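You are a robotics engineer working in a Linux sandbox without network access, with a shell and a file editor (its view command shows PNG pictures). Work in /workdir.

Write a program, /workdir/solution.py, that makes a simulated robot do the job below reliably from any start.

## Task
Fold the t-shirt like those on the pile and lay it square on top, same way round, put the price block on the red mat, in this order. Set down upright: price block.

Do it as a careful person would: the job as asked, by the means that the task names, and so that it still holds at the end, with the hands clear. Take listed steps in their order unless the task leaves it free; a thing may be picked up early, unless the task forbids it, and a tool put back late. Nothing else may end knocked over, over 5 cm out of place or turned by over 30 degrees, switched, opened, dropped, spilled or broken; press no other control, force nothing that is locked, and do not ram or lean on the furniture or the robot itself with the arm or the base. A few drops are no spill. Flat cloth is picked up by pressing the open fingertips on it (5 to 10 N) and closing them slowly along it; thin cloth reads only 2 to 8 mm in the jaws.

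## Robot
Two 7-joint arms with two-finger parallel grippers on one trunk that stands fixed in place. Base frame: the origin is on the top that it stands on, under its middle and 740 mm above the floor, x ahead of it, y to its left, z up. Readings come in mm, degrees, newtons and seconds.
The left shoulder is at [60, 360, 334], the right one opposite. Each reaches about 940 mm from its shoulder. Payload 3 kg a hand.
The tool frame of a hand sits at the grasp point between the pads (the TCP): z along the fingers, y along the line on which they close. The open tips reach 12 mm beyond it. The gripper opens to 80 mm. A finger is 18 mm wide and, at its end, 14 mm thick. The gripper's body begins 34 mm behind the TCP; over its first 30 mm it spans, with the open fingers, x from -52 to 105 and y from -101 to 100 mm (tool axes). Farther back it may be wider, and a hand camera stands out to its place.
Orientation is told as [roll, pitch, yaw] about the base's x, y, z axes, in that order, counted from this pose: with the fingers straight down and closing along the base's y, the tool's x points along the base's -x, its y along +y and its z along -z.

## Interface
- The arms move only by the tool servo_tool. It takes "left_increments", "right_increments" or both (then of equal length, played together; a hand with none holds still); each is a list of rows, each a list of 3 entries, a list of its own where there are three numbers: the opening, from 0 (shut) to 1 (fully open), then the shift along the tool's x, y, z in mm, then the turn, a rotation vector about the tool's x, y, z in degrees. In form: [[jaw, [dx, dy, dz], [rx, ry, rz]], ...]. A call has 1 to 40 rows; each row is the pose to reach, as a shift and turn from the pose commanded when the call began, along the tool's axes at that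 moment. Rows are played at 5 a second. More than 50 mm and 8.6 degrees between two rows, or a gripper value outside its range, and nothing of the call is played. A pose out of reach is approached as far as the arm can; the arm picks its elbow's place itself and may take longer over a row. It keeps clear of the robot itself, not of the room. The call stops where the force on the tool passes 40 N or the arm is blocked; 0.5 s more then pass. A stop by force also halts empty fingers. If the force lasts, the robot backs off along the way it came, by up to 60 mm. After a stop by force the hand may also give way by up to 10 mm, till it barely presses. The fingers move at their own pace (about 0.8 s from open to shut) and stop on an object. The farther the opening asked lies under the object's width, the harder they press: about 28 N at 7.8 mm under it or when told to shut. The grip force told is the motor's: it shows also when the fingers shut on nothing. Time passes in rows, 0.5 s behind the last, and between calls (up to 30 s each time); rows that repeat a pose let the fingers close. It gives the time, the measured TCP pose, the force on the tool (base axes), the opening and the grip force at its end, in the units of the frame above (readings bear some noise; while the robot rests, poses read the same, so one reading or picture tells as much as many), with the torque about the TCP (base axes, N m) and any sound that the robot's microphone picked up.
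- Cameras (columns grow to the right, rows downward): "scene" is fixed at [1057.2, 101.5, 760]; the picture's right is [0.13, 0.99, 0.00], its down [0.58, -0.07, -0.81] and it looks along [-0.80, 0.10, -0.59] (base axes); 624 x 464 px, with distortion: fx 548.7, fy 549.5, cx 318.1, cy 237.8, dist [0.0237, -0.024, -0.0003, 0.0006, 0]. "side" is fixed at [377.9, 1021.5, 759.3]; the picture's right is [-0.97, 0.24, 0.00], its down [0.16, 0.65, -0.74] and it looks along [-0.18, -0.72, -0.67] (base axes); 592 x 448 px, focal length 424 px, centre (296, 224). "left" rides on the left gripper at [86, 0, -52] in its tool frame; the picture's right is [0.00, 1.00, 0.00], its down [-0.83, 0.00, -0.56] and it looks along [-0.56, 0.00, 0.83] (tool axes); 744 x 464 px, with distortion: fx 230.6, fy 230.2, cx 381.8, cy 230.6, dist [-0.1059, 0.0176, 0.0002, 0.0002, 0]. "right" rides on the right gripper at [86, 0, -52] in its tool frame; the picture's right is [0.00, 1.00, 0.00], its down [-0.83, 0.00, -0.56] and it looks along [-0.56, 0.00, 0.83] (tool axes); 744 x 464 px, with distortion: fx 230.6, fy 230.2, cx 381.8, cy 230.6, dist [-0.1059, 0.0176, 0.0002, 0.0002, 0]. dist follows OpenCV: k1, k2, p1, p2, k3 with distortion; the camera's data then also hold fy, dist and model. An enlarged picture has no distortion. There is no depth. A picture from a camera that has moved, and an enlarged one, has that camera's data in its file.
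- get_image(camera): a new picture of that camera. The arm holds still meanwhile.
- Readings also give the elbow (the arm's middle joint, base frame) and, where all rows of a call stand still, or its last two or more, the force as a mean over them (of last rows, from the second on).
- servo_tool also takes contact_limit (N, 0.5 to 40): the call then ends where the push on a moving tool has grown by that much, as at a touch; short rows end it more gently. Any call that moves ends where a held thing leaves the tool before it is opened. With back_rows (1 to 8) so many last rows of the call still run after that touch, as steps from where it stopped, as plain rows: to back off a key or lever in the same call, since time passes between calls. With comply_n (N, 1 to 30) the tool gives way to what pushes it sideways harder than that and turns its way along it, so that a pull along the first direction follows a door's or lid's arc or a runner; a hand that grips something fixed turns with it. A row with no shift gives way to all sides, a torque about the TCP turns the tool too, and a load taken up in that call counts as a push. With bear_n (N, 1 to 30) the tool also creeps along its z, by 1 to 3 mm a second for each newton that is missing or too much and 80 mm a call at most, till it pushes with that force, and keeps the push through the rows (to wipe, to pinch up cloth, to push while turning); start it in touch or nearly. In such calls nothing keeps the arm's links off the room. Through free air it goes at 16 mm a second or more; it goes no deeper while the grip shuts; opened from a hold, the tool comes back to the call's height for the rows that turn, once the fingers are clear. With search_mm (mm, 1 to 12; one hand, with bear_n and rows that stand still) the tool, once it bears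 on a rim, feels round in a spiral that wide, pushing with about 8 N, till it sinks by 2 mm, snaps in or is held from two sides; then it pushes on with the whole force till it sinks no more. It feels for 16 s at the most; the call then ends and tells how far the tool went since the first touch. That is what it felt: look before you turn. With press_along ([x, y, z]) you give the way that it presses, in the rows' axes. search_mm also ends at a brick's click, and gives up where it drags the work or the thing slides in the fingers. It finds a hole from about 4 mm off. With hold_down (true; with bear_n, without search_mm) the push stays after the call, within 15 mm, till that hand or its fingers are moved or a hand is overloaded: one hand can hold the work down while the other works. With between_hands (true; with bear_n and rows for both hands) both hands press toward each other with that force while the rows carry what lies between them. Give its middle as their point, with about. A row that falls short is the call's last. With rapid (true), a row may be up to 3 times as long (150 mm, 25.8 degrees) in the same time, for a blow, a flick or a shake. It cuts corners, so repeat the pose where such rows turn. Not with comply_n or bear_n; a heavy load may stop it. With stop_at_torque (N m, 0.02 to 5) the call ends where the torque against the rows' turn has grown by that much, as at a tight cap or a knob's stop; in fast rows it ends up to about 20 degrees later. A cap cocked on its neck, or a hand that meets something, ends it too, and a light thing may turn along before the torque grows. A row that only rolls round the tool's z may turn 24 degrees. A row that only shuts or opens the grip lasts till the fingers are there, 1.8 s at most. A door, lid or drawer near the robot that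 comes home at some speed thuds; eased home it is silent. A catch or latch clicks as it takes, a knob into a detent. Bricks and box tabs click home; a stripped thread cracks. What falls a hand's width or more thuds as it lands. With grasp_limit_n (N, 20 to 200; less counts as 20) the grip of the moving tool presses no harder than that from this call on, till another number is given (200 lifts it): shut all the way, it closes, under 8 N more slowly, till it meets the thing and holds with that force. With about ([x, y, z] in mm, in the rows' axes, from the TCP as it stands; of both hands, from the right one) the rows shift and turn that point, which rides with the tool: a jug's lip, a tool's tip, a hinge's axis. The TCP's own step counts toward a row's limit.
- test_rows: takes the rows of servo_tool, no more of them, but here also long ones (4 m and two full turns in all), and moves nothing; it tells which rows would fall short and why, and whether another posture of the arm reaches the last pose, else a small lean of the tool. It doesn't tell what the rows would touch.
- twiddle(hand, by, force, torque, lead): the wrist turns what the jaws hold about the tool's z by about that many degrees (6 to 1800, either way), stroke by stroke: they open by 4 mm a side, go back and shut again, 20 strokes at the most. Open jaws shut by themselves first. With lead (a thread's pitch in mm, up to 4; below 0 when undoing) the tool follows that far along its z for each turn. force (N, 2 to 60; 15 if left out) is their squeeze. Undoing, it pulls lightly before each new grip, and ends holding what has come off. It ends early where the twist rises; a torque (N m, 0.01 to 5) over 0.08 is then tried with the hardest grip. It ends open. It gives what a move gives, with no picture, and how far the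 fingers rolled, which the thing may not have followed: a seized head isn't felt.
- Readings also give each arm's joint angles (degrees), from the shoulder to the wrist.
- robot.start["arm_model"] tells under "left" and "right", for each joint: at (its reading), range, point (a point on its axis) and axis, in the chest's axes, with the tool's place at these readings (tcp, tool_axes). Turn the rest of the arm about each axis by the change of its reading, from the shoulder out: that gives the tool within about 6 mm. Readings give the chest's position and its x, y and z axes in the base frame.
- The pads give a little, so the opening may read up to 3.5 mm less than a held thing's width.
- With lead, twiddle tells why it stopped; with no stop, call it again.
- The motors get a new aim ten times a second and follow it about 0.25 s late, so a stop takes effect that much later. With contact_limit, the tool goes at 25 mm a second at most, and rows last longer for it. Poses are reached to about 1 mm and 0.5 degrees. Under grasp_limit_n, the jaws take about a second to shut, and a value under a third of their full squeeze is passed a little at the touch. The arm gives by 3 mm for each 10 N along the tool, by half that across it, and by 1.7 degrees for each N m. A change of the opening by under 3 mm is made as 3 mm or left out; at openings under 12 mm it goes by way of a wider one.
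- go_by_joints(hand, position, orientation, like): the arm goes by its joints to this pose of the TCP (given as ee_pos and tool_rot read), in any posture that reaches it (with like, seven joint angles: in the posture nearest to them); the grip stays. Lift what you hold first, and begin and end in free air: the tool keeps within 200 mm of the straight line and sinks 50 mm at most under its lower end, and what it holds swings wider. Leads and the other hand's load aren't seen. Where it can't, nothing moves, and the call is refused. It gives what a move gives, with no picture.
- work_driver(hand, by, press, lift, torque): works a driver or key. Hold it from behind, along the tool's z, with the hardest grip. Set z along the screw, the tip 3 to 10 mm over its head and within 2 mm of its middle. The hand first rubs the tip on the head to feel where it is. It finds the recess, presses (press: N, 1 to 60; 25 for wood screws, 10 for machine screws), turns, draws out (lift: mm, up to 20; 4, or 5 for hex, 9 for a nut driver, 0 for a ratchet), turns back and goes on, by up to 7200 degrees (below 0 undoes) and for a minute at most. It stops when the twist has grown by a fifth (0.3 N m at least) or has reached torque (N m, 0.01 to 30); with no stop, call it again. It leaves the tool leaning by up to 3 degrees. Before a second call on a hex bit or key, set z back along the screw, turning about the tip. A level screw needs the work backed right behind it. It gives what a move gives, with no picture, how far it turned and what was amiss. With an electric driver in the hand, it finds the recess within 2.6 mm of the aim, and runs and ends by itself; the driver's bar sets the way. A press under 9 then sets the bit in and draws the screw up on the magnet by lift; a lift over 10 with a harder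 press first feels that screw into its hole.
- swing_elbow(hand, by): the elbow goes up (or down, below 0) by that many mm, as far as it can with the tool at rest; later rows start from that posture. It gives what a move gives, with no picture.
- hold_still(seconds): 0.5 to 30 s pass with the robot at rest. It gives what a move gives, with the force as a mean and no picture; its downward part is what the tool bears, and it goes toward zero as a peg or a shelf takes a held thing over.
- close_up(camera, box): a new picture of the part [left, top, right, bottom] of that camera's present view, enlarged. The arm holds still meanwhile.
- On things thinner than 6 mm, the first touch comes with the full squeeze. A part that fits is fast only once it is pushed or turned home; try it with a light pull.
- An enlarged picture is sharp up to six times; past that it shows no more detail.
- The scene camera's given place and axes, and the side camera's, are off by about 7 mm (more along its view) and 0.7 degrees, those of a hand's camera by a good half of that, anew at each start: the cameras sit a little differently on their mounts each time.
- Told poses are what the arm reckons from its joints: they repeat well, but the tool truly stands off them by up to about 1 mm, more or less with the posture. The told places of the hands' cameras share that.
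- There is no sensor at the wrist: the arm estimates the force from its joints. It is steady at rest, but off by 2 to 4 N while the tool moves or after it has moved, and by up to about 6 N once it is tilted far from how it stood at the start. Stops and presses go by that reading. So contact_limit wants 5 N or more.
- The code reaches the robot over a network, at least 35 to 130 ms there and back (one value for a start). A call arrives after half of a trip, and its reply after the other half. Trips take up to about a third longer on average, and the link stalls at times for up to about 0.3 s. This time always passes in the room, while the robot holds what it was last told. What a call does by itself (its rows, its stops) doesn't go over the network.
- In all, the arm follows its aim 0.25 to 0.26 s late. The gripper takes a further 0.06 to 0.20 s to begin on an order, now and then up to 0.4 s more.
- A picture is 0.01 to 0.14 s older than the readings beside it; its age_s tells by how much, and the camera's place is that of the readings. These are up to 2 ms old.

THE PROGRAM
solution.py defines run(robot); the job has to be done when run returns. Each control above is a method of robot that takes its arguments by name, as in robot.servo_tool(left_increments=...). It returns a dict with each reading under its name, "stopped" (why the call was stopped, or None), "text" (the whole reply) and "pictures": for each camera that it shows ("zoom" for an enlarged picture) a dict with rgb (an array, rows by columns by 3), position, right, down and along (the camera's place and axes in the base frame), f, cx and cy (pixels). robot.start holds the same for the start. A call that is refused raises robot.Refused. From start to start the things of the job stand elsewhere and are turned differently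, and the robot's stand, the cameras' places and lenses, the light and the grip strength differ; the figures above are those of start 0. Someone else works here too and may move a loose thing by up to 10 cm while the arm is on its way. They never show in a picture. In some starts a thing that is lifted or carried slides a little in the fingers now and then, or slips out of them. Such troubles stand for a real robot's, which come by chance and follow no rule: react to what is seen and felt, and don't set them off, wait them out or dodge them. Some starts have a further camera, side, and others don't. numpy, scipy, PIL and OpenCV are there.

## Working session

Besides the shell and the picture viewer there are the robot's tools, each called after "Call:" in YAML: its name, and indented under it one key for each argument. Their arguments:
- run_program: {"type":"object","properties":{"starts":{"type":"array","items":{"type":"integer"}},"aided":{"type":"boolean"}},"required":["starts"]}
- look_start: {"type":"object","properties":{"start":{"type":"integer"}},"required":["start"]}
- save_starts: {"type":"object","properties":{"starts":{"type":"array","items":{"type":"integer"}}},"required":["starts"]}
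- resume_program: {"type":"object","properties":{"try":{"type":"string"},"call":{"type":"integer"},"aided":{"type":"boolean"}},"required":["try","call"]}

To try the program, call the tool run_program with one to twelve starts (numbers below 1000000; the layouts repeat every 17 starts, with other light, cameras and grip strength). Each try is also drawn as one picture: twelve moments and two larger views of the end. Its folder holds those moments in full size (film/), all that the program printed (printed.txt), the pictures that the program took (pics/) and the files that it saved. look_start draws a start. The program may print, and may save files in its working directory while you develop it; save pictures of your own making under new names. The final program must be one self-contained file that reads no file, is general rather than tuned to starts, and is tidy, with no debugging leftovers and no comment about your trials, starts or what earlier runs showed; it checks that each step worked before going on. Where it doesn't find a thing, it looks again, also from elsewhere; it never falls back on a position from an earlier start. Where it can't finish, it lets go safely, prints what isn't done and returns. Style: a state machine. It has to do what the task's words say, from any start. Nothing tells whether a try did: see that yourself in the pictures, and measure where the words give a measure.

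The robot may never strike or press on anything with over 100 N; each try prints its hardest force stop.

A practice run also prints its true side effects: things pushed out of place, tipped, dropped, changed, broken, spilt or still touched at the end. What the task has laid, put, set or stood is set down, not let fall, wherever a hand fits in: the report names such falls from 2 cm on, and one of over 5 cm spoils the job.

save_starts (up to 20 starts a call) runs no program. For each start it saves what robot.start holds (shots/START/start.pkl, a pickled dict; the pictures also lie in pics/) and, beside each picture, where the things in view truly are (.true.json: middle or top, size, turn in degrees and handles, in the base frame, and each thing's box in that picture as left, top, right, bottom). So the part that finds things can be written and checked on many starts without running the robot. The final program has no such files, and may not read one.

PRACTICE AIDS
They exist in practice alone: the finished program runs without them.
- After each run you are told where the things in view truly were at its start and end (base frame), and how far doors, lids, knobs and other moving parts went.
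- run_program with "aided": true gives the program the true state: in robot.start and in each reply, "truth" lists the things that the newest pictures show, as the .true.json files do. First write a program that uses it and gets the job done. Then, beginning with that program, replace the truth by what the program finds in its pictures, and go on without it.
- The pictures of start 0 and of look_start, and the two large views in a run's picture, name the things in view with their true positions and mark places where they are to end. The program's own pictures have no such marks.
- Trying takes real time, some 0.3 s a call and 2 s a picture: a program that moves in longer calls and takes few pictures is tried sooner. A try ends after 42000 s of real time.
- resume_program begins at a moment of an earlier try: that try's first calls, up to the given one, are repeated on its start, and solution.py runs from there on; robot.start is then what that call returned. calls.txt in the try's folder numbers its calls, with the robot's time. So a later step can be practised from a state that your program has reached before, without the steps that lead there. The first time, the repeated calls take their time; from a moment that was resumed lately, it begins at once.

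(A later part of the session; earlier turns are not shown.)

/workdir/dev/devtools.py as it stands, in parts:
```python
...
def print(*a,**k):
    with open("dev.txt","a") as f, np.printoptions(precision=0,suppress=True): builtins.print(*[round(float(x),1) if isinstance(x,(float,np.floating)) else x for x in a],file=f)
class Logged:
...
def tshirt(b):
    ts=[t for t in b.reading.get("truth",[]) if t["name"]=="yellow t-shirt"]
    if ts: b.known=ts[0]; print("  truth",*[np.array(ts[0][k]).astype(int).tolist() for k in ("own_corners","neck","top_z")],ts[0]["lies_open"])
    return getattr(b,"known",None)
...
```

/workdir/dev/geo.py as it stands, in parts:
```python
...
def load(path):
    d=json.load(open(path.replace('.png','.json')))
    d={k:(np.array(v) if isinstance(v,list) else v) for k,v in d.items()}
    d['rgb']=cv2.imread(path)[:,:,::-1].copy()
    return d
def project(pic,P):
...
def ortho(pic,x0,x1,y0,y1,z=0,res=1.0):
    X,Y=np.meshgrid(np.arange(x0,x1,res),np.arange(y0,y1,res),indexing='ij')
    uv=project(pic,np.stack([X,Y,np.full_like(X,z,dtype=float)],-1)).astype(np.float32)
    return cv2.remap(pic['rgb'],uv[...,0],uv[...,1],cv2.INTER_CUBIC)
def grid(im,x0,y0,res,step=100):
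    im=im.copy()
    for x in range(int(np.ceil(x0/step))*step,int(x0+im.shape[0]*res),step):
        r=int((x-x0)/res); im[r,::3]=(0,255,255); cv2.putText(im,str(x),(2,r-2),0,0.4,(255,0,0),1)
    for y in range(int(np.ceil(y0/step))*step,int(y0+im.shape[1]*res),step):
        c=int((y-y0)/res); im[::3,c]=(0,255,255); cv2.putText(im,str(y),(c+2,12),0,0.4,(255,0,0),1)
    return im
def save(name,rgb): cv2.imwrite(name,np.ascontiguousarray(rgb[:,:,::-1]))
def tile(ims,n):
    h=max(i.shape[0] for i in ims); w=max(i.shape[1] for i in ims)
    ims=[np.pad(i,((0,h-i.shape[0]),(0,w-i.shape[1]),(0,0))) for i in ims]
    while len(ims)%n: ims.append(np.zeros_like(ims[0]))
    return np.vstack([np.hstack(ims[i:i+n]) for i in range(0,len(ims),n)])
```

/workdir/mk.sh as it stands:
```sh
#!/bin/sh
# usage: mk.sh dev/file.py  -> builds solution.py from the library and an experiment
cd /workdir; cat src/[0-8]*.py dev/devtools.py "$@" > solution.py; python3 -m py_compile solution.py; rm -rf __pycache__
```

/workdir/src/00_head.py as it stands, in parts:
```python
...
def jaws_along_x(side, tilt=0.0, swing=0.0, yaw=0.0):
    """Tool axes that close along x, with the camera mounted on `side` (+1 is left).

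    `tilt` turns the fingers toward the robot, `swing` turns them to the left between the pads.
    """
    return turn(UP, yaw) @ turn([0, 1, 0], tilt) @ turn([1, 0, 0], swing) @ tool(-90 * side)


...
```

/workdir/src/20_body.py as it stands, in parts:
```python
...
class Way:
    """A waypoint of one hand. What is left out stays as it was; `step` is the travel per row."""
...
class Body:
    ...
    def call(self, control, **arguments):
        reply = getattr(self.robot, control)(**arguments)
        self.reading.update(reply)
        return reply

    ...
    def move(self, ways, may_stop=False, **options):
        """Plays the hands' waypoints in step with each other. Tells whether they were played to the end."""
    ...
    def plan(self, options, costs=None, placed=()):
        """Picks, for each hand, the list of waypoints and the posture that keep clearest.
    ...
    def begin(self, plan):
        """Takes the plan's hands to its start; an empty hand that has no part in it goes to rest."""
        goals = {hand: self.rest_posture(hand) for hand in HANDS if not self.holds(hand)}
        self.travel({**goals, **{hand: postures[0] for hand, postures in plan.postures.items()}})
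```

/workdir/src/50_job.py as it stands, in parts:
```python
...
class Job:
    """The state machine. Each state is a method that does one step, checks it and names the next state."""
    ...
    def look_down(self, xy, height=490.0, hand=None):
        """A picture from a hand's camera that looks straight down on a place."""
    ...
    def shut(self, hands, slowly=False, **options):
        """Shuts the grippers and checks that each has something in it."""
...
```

View /workdir/runs/017_start8/film.png

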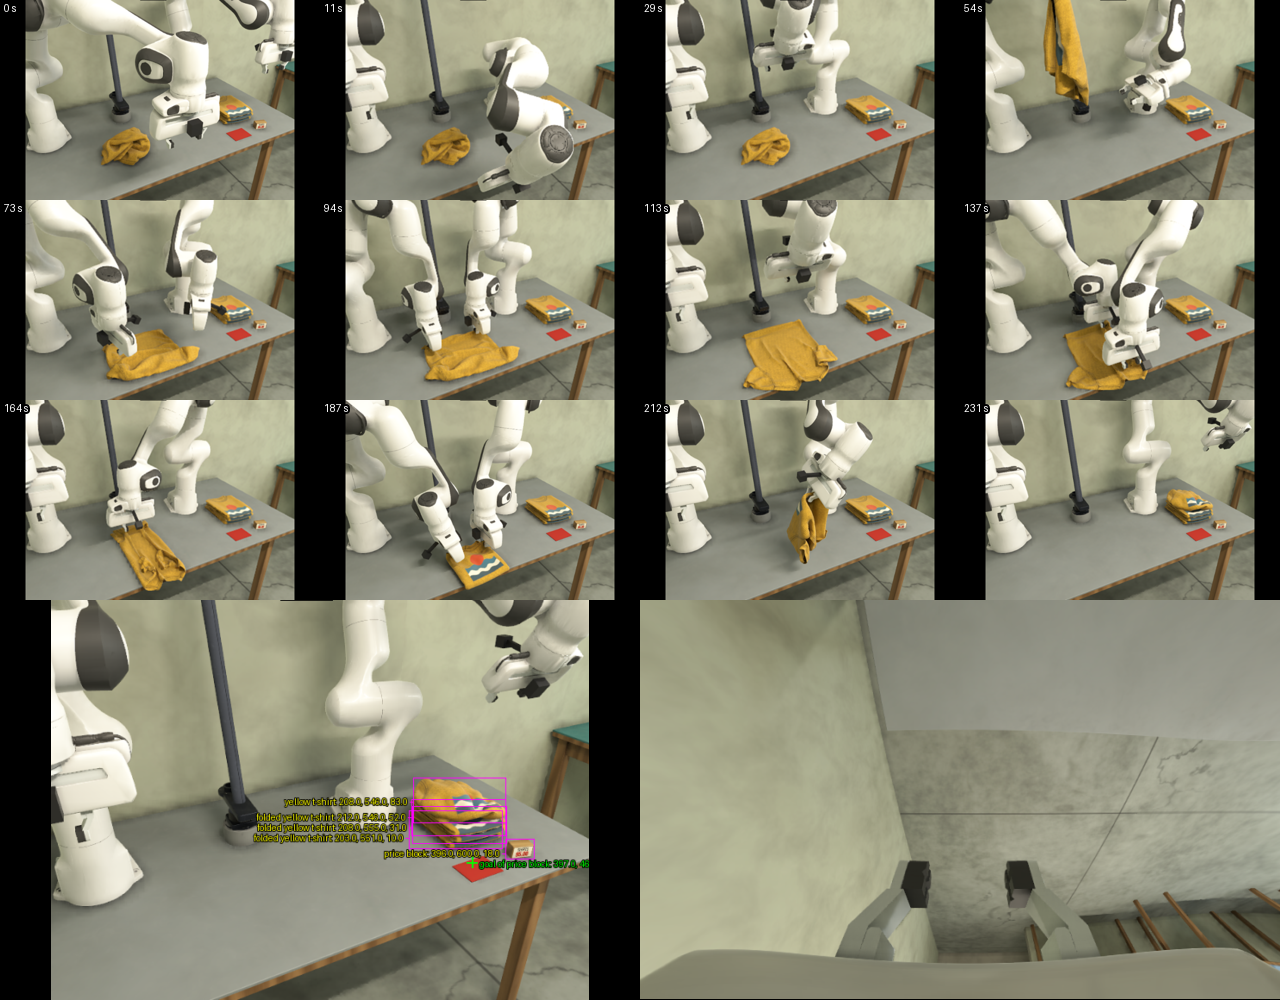

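```bash
cd /workdir/dev; python3 - <<'E'
from geo import *
import glob
rows=[]
for s in (0,1,8,13):
    d='/workdir/runs/017_start%d'%s
    ps=[(f,load(f)) for f in sorted(glob.glob(d+'/pics/*_left.png'))]
    ps=[(f,p) for f,p in ps if p['along'][2]<-0.98]
    mid=[p for f,p in ps if abs(p['position'][1])<150 and p['position'][0]<450][-4:]
    ims=[grid(ortho(p,40,540,-250,250,z,1.4),40,-250,1.4) for p,z in zip(mid,(4,4,8,15))]
    p=ps[-1][1]; c=p['position']; x0=int(c[0]-300); y0=int(c[1]-250)
    ims.append(grid(ortho(p,x0,x0+500,y0,y0+500,75,1.4),x0,y0,1.4)); rows+=ims
save('/tmp/s.png',tile(rows,5))
E
```

```text
(no output)
```

View /tmp/s.png

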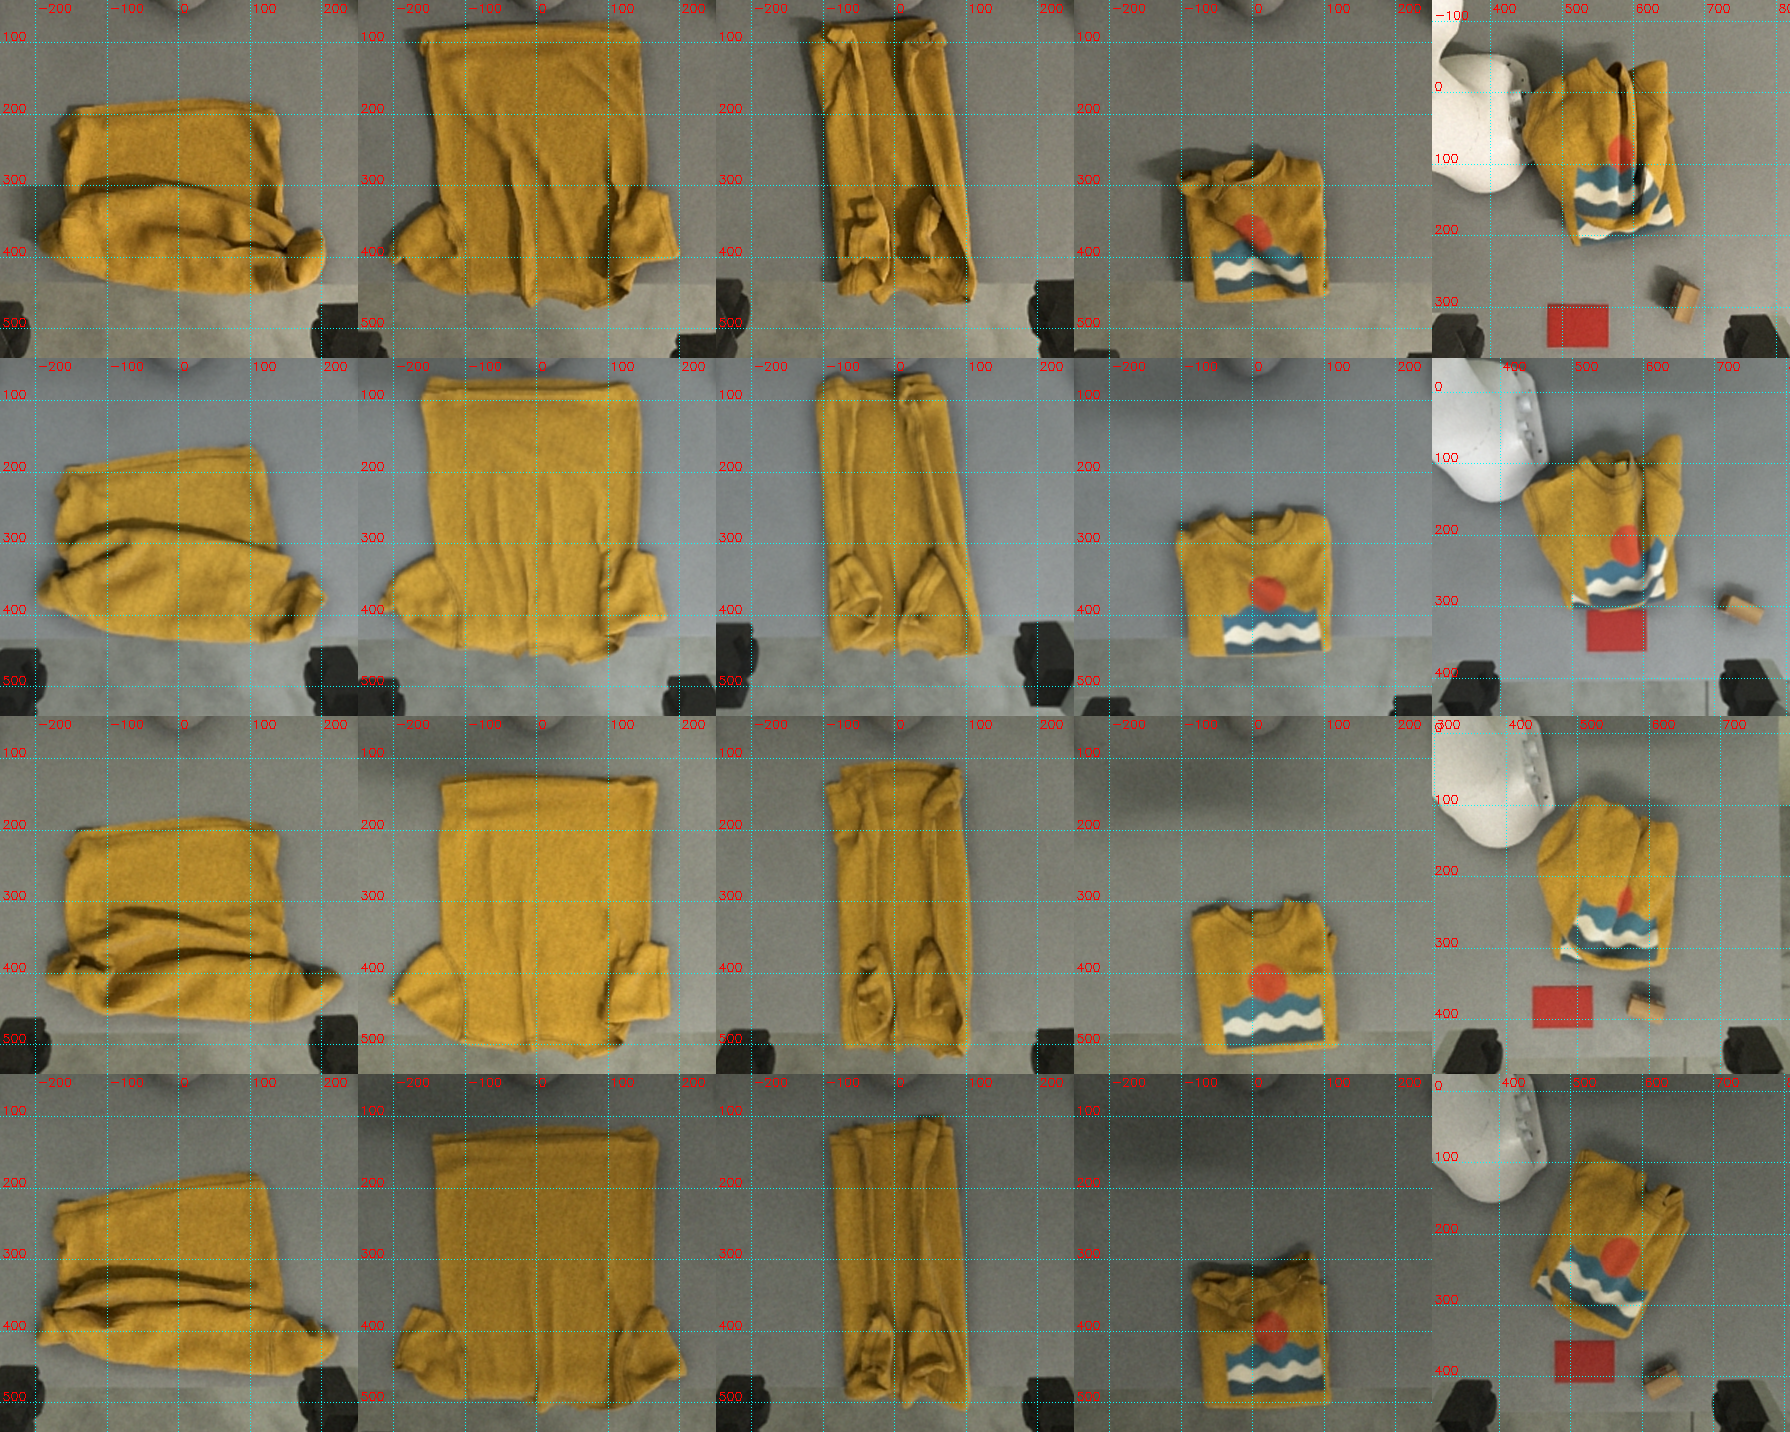

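```bash
cd /workdir/dev; python3 - <<'E'
from geo import *
import glob
from lib import readlog
ims=[]
for s in (1,8):
    d='/workdir/runs/017_start%d'%s
    for cam in ('scene','side'):
        fs=sorted(glob.glob(d+'/pics/*_%s.png'%cam))[-4:]
        if not fs: continue
        for f,c in zip(fs,([440,0,40],[370,40,190],[150,550,170],[200,550,110])):
            p=load(f); uv=project(p,np.array(c,float)) if 'project' in globals() else None
            u,v=[int(x) for x in np.ravel(uv)[:2]]; h=100
            im=cv2.copyMakeBorder(p['rgb'],200,200,200,200,0)[v+200-h:v+200+h,u+200-h:u+200+h]
            ims.append(cv2.resize(im,(440,440),interpolation=cv2.INTER_CUBIC))
save('/tmp/s.png',tile(ims,4))
E
grep -n "^def " geo.py; tail -32 ../runs/017_start8/dev.txt | cut -c1-170
```

```text
2:def load(path):
7:def project(pic,P):
19:def ortho(pic,x0,x1,y0,y1,z=0,res=1.0):
23:def grid(im,x0,y0,res,step=100):
30:def save(name,rgb): cv2.imwrite(name,np.ascontiguousarray(rgb[:,:,::-1]))
31:def tile(ims,n):
PLAN fold_in_half 29 {'l': 6, 'r': 8}
  #82 go_by t=173 (+3.7, real 2) L [537, 106, 35] [-62, 0, -85] F[-1, -1, 2] gap 80.0/0.1 
  #83 go_by t=176 (+3.5, real 2) R [537, -41, 35] [63, -7, 81] F[-1, 0, 5] gap 35.7/0.1 
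  #84 servo t=178 (+1.7, real 5) L [495, 102, 10] [-62, 0, -85] F[0, 0, 2] gap 80.0/0.0 R [495, -44, 9] [62, -8, 81] F[-1, 0, 3] gap 80.0/0.0 
  truth [[118, -62, 13], [159, 89, 25], [452, 39, 20], [438, -38, 20]] [501, 11, 5] 42 0.5
  #87 servo t=180 (+2.0, real 21) L [495, 102, 11] [-62, 0, -85] F[-4, 1, 7] gap 3.8/33.0 R [495, -43, 12] [63, -8, 81] F[-2, -1, 10] gap 4.6/32.7 
  #88 servo t=184 (+3.6, real 55) L [528, 105, 188] [-25, 0, -85] F[1, -1, 1] gap 3.5/33.1 R [528, -42, 188] [26, -15, 88] F[1, 1, 3] gap 4.1/32.5 
  truth [[330, -41, 11], [379, 105, 23], [467, 60, 72], [474, -34, 116]] [523, 19, 190] 205 0.3
  #91 servo t=187 (+3.4, real 42) L [341, 88, 43] [0, 0, -85] F[2, 1, 2] gap 3.5/32.5 R [342, -58, 43] [0, -16, 95] F[0, 1, 2] gap 4.1/33.2 
  truth [[330, -37, 10], [380, 101, 13], [382, 44, 5], [366, -7, 15]] [327, 8, 45] 66 0.3
  #94 servo t=191 (+3.6, real 32) L [391, 93, 172] [0, 0, -85] F[1, 2, 0] gap 39.7/0.1 R [391, -54, 171] [0, -16, 95] F[0, 1, 0] gap 40.0/0.1 
STATE stack call 94
  #95 go_by t=194 (+3.1, real 2) L [319, 548, 399] [0, 34, 0] F[0, 1, 2] gap 39.7/0.2 
  #96 go_by t=196 (+2.8, real 2) R [460, -360, 360] [0, 0, 0] F[0, 1, 0] gap 40.0/0.1 
  #97 servo t=198 (+1.4, real 1) L [319, 548, 399] [0, 34, 0] F[0, 1, 1] gap 79.5/0.0 
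  #99 go_by t=201 (+3.2, real 2) L [464, 30, 400] [0, 34, 0] F[0, 2, 2] gap 79.5/0.0 
  truth [[330, -37, 10], [382, 101, 14], [382, 44, 5], [367, -7, 16]] [314, -3, 12] 39 0.3
packet [405.  20.] 5.5 201.5 213.1 overhang 28.9 pile [215. 546.] -1.1 178.0 211.7
PLAN stack 27 {'l': 7}
  #101 go_by t=205 (+3.6, real 3) L [537, 57, 42] [64, 15, 122] F[2, 0, 0] gap 79.5/0.1 
  #102 servo t=206 (+1.6, real 5) L [493, 37, 12] [64, 15, 122] F[0, 1, 0] gap 79.5/0.1 
  truth [[330, -37, 10], [382, 101, 14], [382, 44, 5], [367, -7, 16]] [314, -3, 12] 39 0.3
  #105 servo t=209 (+2.4, real 29) L [493, 37, 13] [64, 14, 122] F[0, 1, 2] gap 4.1/33.4 
  #106 servo t=212 (+3.4, real 54) L [418, 66, 307] [23, 28, 101] F[1, 0, -1] gap 3.8/33.2 
  truth [[434, 84, 85], [438, 126, 157], [412, 70, 187], [471, 16, 76]] [369, 57, 128] 325 0.1
  #109 servo t=219 (+6.8, real 78) L [104, 553, 266] [39, 24, 107] F[0, 1, 0] gap 3.8/32.5 
  truth [[91, 562, 61], [123, 607, 110], [93, 554, 144], [147, 501, 63]] [45, 538, 90] 281 0.1
  #112 servo t=223 (+4.3, real 45) L [307, 550, 94] [49, 21, 111] F[0, 0, 1] gap 3.8/33.3 
  truth [[127, 559, 71], [173, 603, 64], [194, 572, 81], [168, 495, 63]] [127, 539, 83] 117 0.2
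  #115 servo t=226 (+3.3, real 26) L [376, 548, 220] [49, 21, 111] F[0, 1, 0] gap 40.0/0.1 
  #116 go_by t=229 (+2.7, real 2) L [317, 546, 400] [0, 34, 0] F[0, 1, 0] gap 40.0/0.1 
  #117 servo t=231 (+1.4, real 1) L [317, 546, 400] [0, 34, 0] F[0, 1, 0] gap 80.0/0.0 
```

View /tmp/s.png

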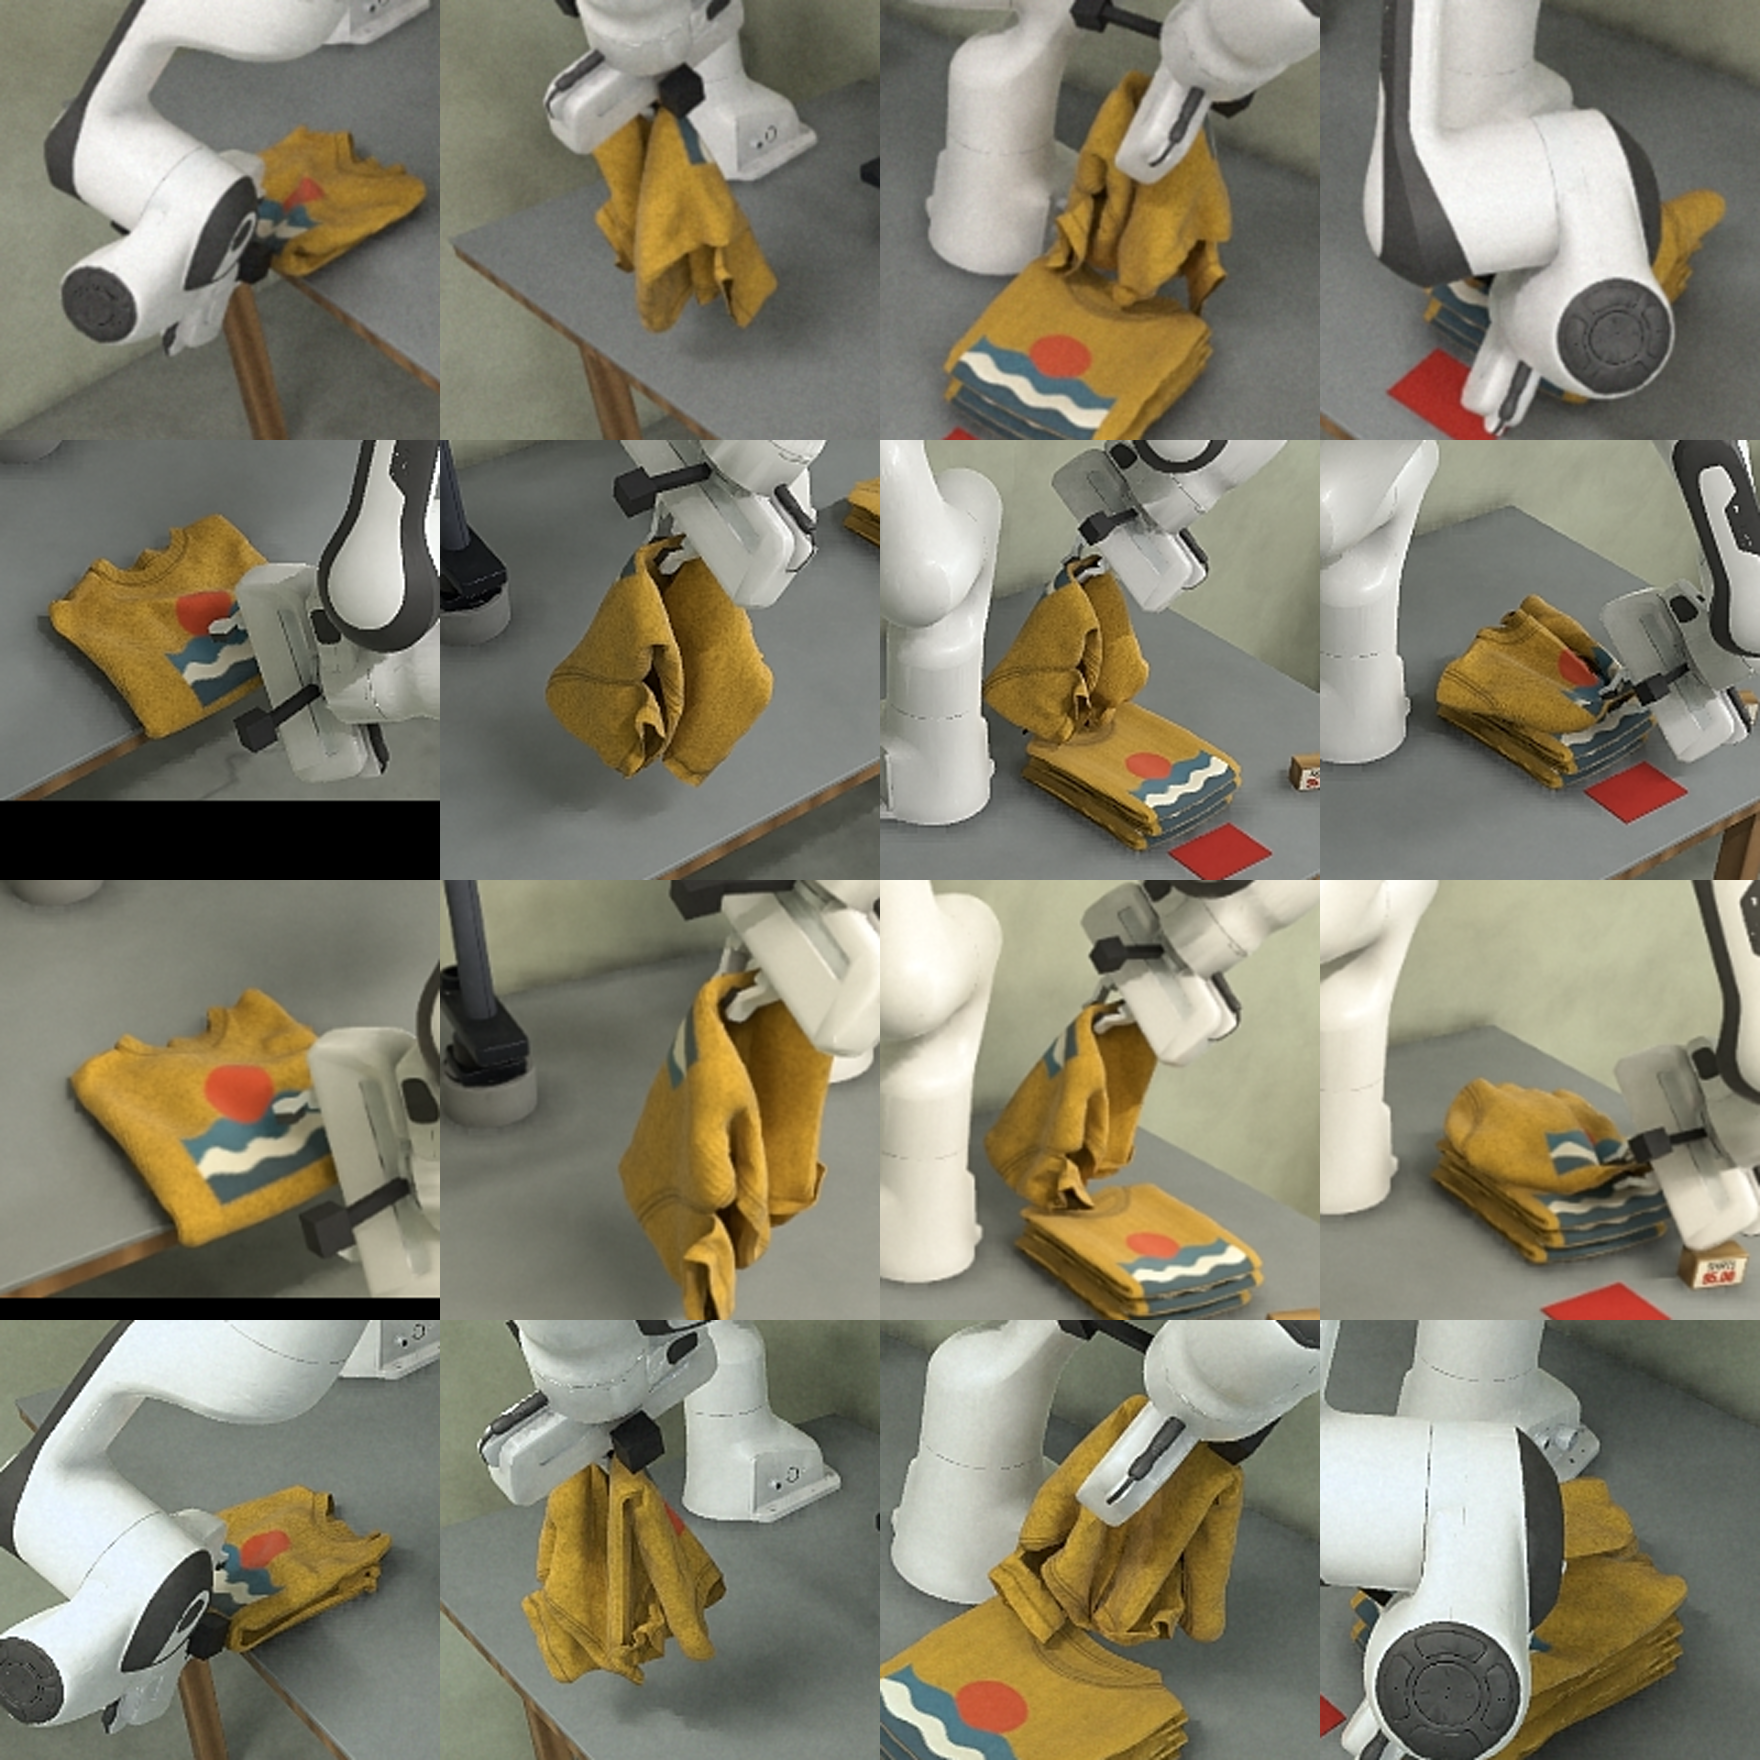

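```bash
cd /workdir; cat dev/e11.py | cut -c1-200 | head -20; sed -n 92,96p runs/017_start8/calls.txt | cut -c1-160; python3 - <<'E'
import json,glob
for t in json.load(open('/workdir/shots/8/pics/000_scene.true.json'))['things']: print(json.dumps(t)[:600])
E
```

```text
def spread2(b,edge,w=185):
    b.rest(*HANDS); b.picture("scene"); b.picture("right")
    t=topview(b); b.rest("left"); c=np.array(t["own_corners"][3])[:2]; out=unit(c-np.array(t["centre"])[:2]); c=c+8*out
    hang=np.array([360,-90,690.])
    opts=[[Way(at(c,100),tool(heading(out)+d),0.5),Way(at(c,15)),Way(at(c,200)),Way(hang)] for d in (0,180,45,-45,135,-135)]
    p=b.plan({"right":opts},{"right":[0,0,10,10,10,10]}); print("pick",p.clearance,p.option); b.begin(p)
    b.move({"right":[Way(at(c,30),jaw=0.5),Way(at(c,14.5),step=8)]})
    b.move({"right":[Way(jaw=0,rows=2)]})
    b.move({"right":p.ways["right"][2:]+[Way(rows=3)]})
    g,a=air(b,"right",2)
    opts={}; costs={}
    for h,s in SIDE.items():
        R0=tool(a) if h==g else b.axes(h); opts[h]=[]; costs[h]=[]
        for tw in ((0,) if h==g else (0,-35,35,-70,70)):
            for tl in (0,20,35):
                R=turn(UP,tw)@R0; T=turn([0,1,0],tl)@R
                opts[h].append([Way([340,s*w,450],R),Way([215,s*w,400],T),Way([215,s*w,345]),Way([290,s*w,255],step=30),Way([edge-70,s*w,150],R,step=30),Way([edge-25,s*(w-10),40],step=30),Way(jaw=0.6,
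    p=b.plan(opts,costs,placed=HANDS); print("lay",p.clearance,p.option)
    b.move({h:w_[:1] for h,w_ in p.ways.items()}); look(b)
    b.move({h:w_[1:] for h,w_ in p.ways.items()})
92 187.1 s get_image
93 187.2 s get_image
94 190.6 s servo_tool
95 193.7 s go_by_joints
96 196.5 s go_by_joints
{"name": "yellow t-shirt", "centre": [254.0, -52.0, 26.0], "corners": [[369.0, -75.0, 5.0], [314.0, 30.0, 23.0], [145.0, 27.0, 7.0], [233.0, -165.0, 8.0]], "top_z": 73.0, "own_corners": [[236.0, -47.0, 1.0], [276.0, -101.0, 1.0], [302.0, -134.0, 5.0], [180.0, 14.0, 1.0]], "lies_open": 0.24, "neck": [268.0, -166.0, 1.0], "box": [175, 295, 289, 383]}
{"name": "price block", "centre": [396.0, 600.0, 18.0], "size": [56.0, 28.0, 36.0], "yaw": 73.0, "tilt": 0, "foot_top_z": [0.0, 36.0], "box": [527, 277, 560, 300]}
{"name": "red mat", "top": [397.0, 465.0, 3.0], "size": [100.0, 70.0], "yaw": 90.0}
{"name": "folded yellow t-shirt", "centre": [212.0, 546.0, 52.0], "size": [189.0, 229.0, 21.0], "yaw": 87.0, "tilt": 0, "foot_top_z": [42.0, 62.0], "box": [449, 220, 527, 273]}
{"name": "folded yellow t-shirt", "centre": [208.0, 555.0, 31.0], "size": [189.0, 229.0, 21.0], "yaw": 88.0, "tilt": 0, "foot_top_z": [18.0, 43.0], "box": [451, 260, 528, 282]}
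{"name": "folded yellow t-shirt", "centre": [203.0, 551.0, 10.0], "size": [189.0, 229.0, 21.0], "yaw": 85.0, "tilt": 0, "foot_top_z": [-2.0, 22.0], "box": [449, 267, 523, 288]}
```

```bash
cd /workdir; cat > dev/e14.py <<'E'
def watch(b):
    for c in ("scene","side"):
        try: b.call("get_image",camera=c)
        except Exception: pass
    tshirt(b)
def run(robot):
    job=Job(Logged(robot)); b=job.body; job.edge=b.room.front_edge=482.
    y=10; A=lambda t:jaws_along_x(1,t,0,3)
    ways=[Way([325,y,90],A(-20),0.75),Way([333,y,26],step=20),Way([350,y,80],A(-10),step=20),Way([410,y,190],A(0),step=25),Way([430,y,290],step=25),
          Way([230,y,270],A(10),step=25),Way([230,y,215],step=20),Way([265,y,185],step=15),Way([340,y,125],A(20),step=20),Way([400,y,65],A(35),step=20),Way([428,y,36],A(45),step=15),Way(jaw=0.5,rows=3),Way([455,y,50],step=15),Way([470,y,160])]
    p=b.plan({"left":[ways]}); b.begin(p); b.move({"left":[Way(jaw=0.75),ways[1]]})
    b.move({"left":[Way(rows=5)]},bear_n=7); job.shut(["left"],slowly=True,bear_n=7); watch(b)
    b.move({"left":ways[2:5]}); watch(b)
    b.move({"left":ways[5:9]}); watch(b)
    b.move({"left":ways[9:]}); job.look_down(np.array([350.,0])); watch(b)
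E
./mk.sh dev/e14.py
```

```text
(no output)
```

Call:
resume_program:
  try: "017_start8"
  call: 94
  aided: true

```text
start 8: the program crashed; ended at 199 s after 3 calls; force stops 1, the hardest at 40 N; side effects: shop tee is still touched; picture: runs/018_start8/film.png
truly, at the start (base frame, mm): yellow t-shirt middle [254.0, -52.0, 26.0], its own corners (two of the hem, then the upper outer ends) [[236.0, -47.0, 1.0], [276.0, -101.0, 1.0], [302.0, -134.0, 5.0], [180.0, 14.0, 1.0]], the middle of its top edge [268.0, -166.0, 1.0], 24% lying open; price block middle [396.0, 600.0, 18.0], turned 73.0 degrees; red mat top [397.0, 465.0, 3.0], turned 90.0 degrees; folded yellow t-shirt middle [212.0, 546.0, 52.0], turned 87.0 degrees; folded yellow t-shirt middle [208.0, 555.0, 31.0], turned 88.0 degrees; folded yellow t-shirt middle [203.0, 551.0, 10.0], turned 85.0 degrees
truly, at the end (base frame, mm): yellow t-shirt middle [409.0, 18.0, 14.0], its own corners (two of the hem, then the upper outer ends) [[330.0, -37.0, 10.0], [382.0, 101.0, 14.0], [382.0, 44.0, 5.0], [367.0, -6.0, 15.0]], the middle of its top edge [314.0, -3.0, 11.0], 27% lying open; price block middle [396.0, 600.0, 18.0], turned 73.0 degrees; red mat top [397.0, 465.0, 3.0], turned 90.0 degrees
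Traceback (most recent call last):
  File "solution.py", line 1237, in run
    p=b.plan({"left":[ways]}); b.begin(p); b.move({"left":[Way(jaw=0.75),ways[1]]})
                                           ~~~~~~^^^^^^^^^^^^^^^^^^^^^^^^^^^^^^^^^^
  File "solution.py", line 341, in move
    raise Setback(stopped)
<run_path>.Setback: stopped in row 5 (left hand): the force on the tool passed its limit at 40 N (the readings are from after the stop); the commanded pose is now the measured one
```

```bash
cd /workdir; cat runs/018_start8/dev.txt | cut -c1-220; ls runs | tail -3
```

```text
PLAN run 35 {'l': 0}
  #1 go_by t=193 (+2.8, real 2) R [460, -361, 359] [0, 0, 0] F[-1, 1, 0] gap 40.0/0.0 
  #2 go_by t=197 (+3.8, real 3) L [325, 10, 90] [20, 0, -87] F[2, 2, 0] gap 39.7/0.0 
  #3 servo t=199 (+2.2, real 6) L [333, 10, 27] [20, 0, -87] F[2, 0, 1] gap 59.7/0.1 STOP stopped in row 5 (left hand): the force on the tool passed its limit at 40 N (the readings are from after the 
017_start5
017_start8
018_start8
```

```bash
cd /workdir && ls && wc -l src/*.py dev/e1[34].py && cat dev/e14.py && cat mk.sh
```

```text
dev
mk.sh
pics
runs
shots
solution.py
src
start0
   75 src/00_head.py
  144 src/10_arm.py
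  271 src/20_body.py
  108 src/30_picture.py
  216 src/40_find.py
  373 src/50_job.py
   24 dev/e13.py
   15 dev/e14.py
 1226 total
def watch(b):
    for c in ("scene","side"):
        try: b.call("get_image",camera=c)
        except Exception: pass
    tshirt(b)
def run(robot):
    job=Job(Logged(robot)); b=job.body; job.edge=b.room.front_edge=482.
    y=10; A=lambda t:jaws_along_x(1,t,0,3)
    ways=[Way([325,y,90],A(-20),0.75),Way([333,y,26],step=20),Way([350,y,80],A(-10),step=20),Way([410,y,190],A(0),step=25),Way([430,y,290],step=25),
          Way([230,y,270],A(10),step=25),Way([230,y,215],step=20),Way([265,y,185],step=15),Way([340,y,125],A(20),step=20),Way([400,y,65],A(35),step=20),Way([428,y,36],A(45),step=15),Way(jaw=0.5,rows=3),Way([455,y,50],step=15),Way([470,y,160])]
    p=b.plan({"left":[ways]}); b.begin(p); b.move({"left":[Way(jaw=0.75),ways[1]]})
    b.move({"left":[Way(rows=5)]},bear_n=7); job.shut(["left"],slowly=True,bear_n=7); watch(b)
    b.move({"left":ways[2:5]}); watch(b)
    b.move({"left":ways[5:9]}); watch(b)
    b.move({"left":ways[9:]}); job.look_down(np.array([350.,0])); watch(b)
#!/bin/sh
# usage: mk.sh dev/file.py  -> builds solution.py from the library and an experiment
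cd /workdir; cat src/[0-8]*.py dev/devtools.py "$@" > solution.py; python3 -m py_compile solution.py; rm -rf __pycache__
```

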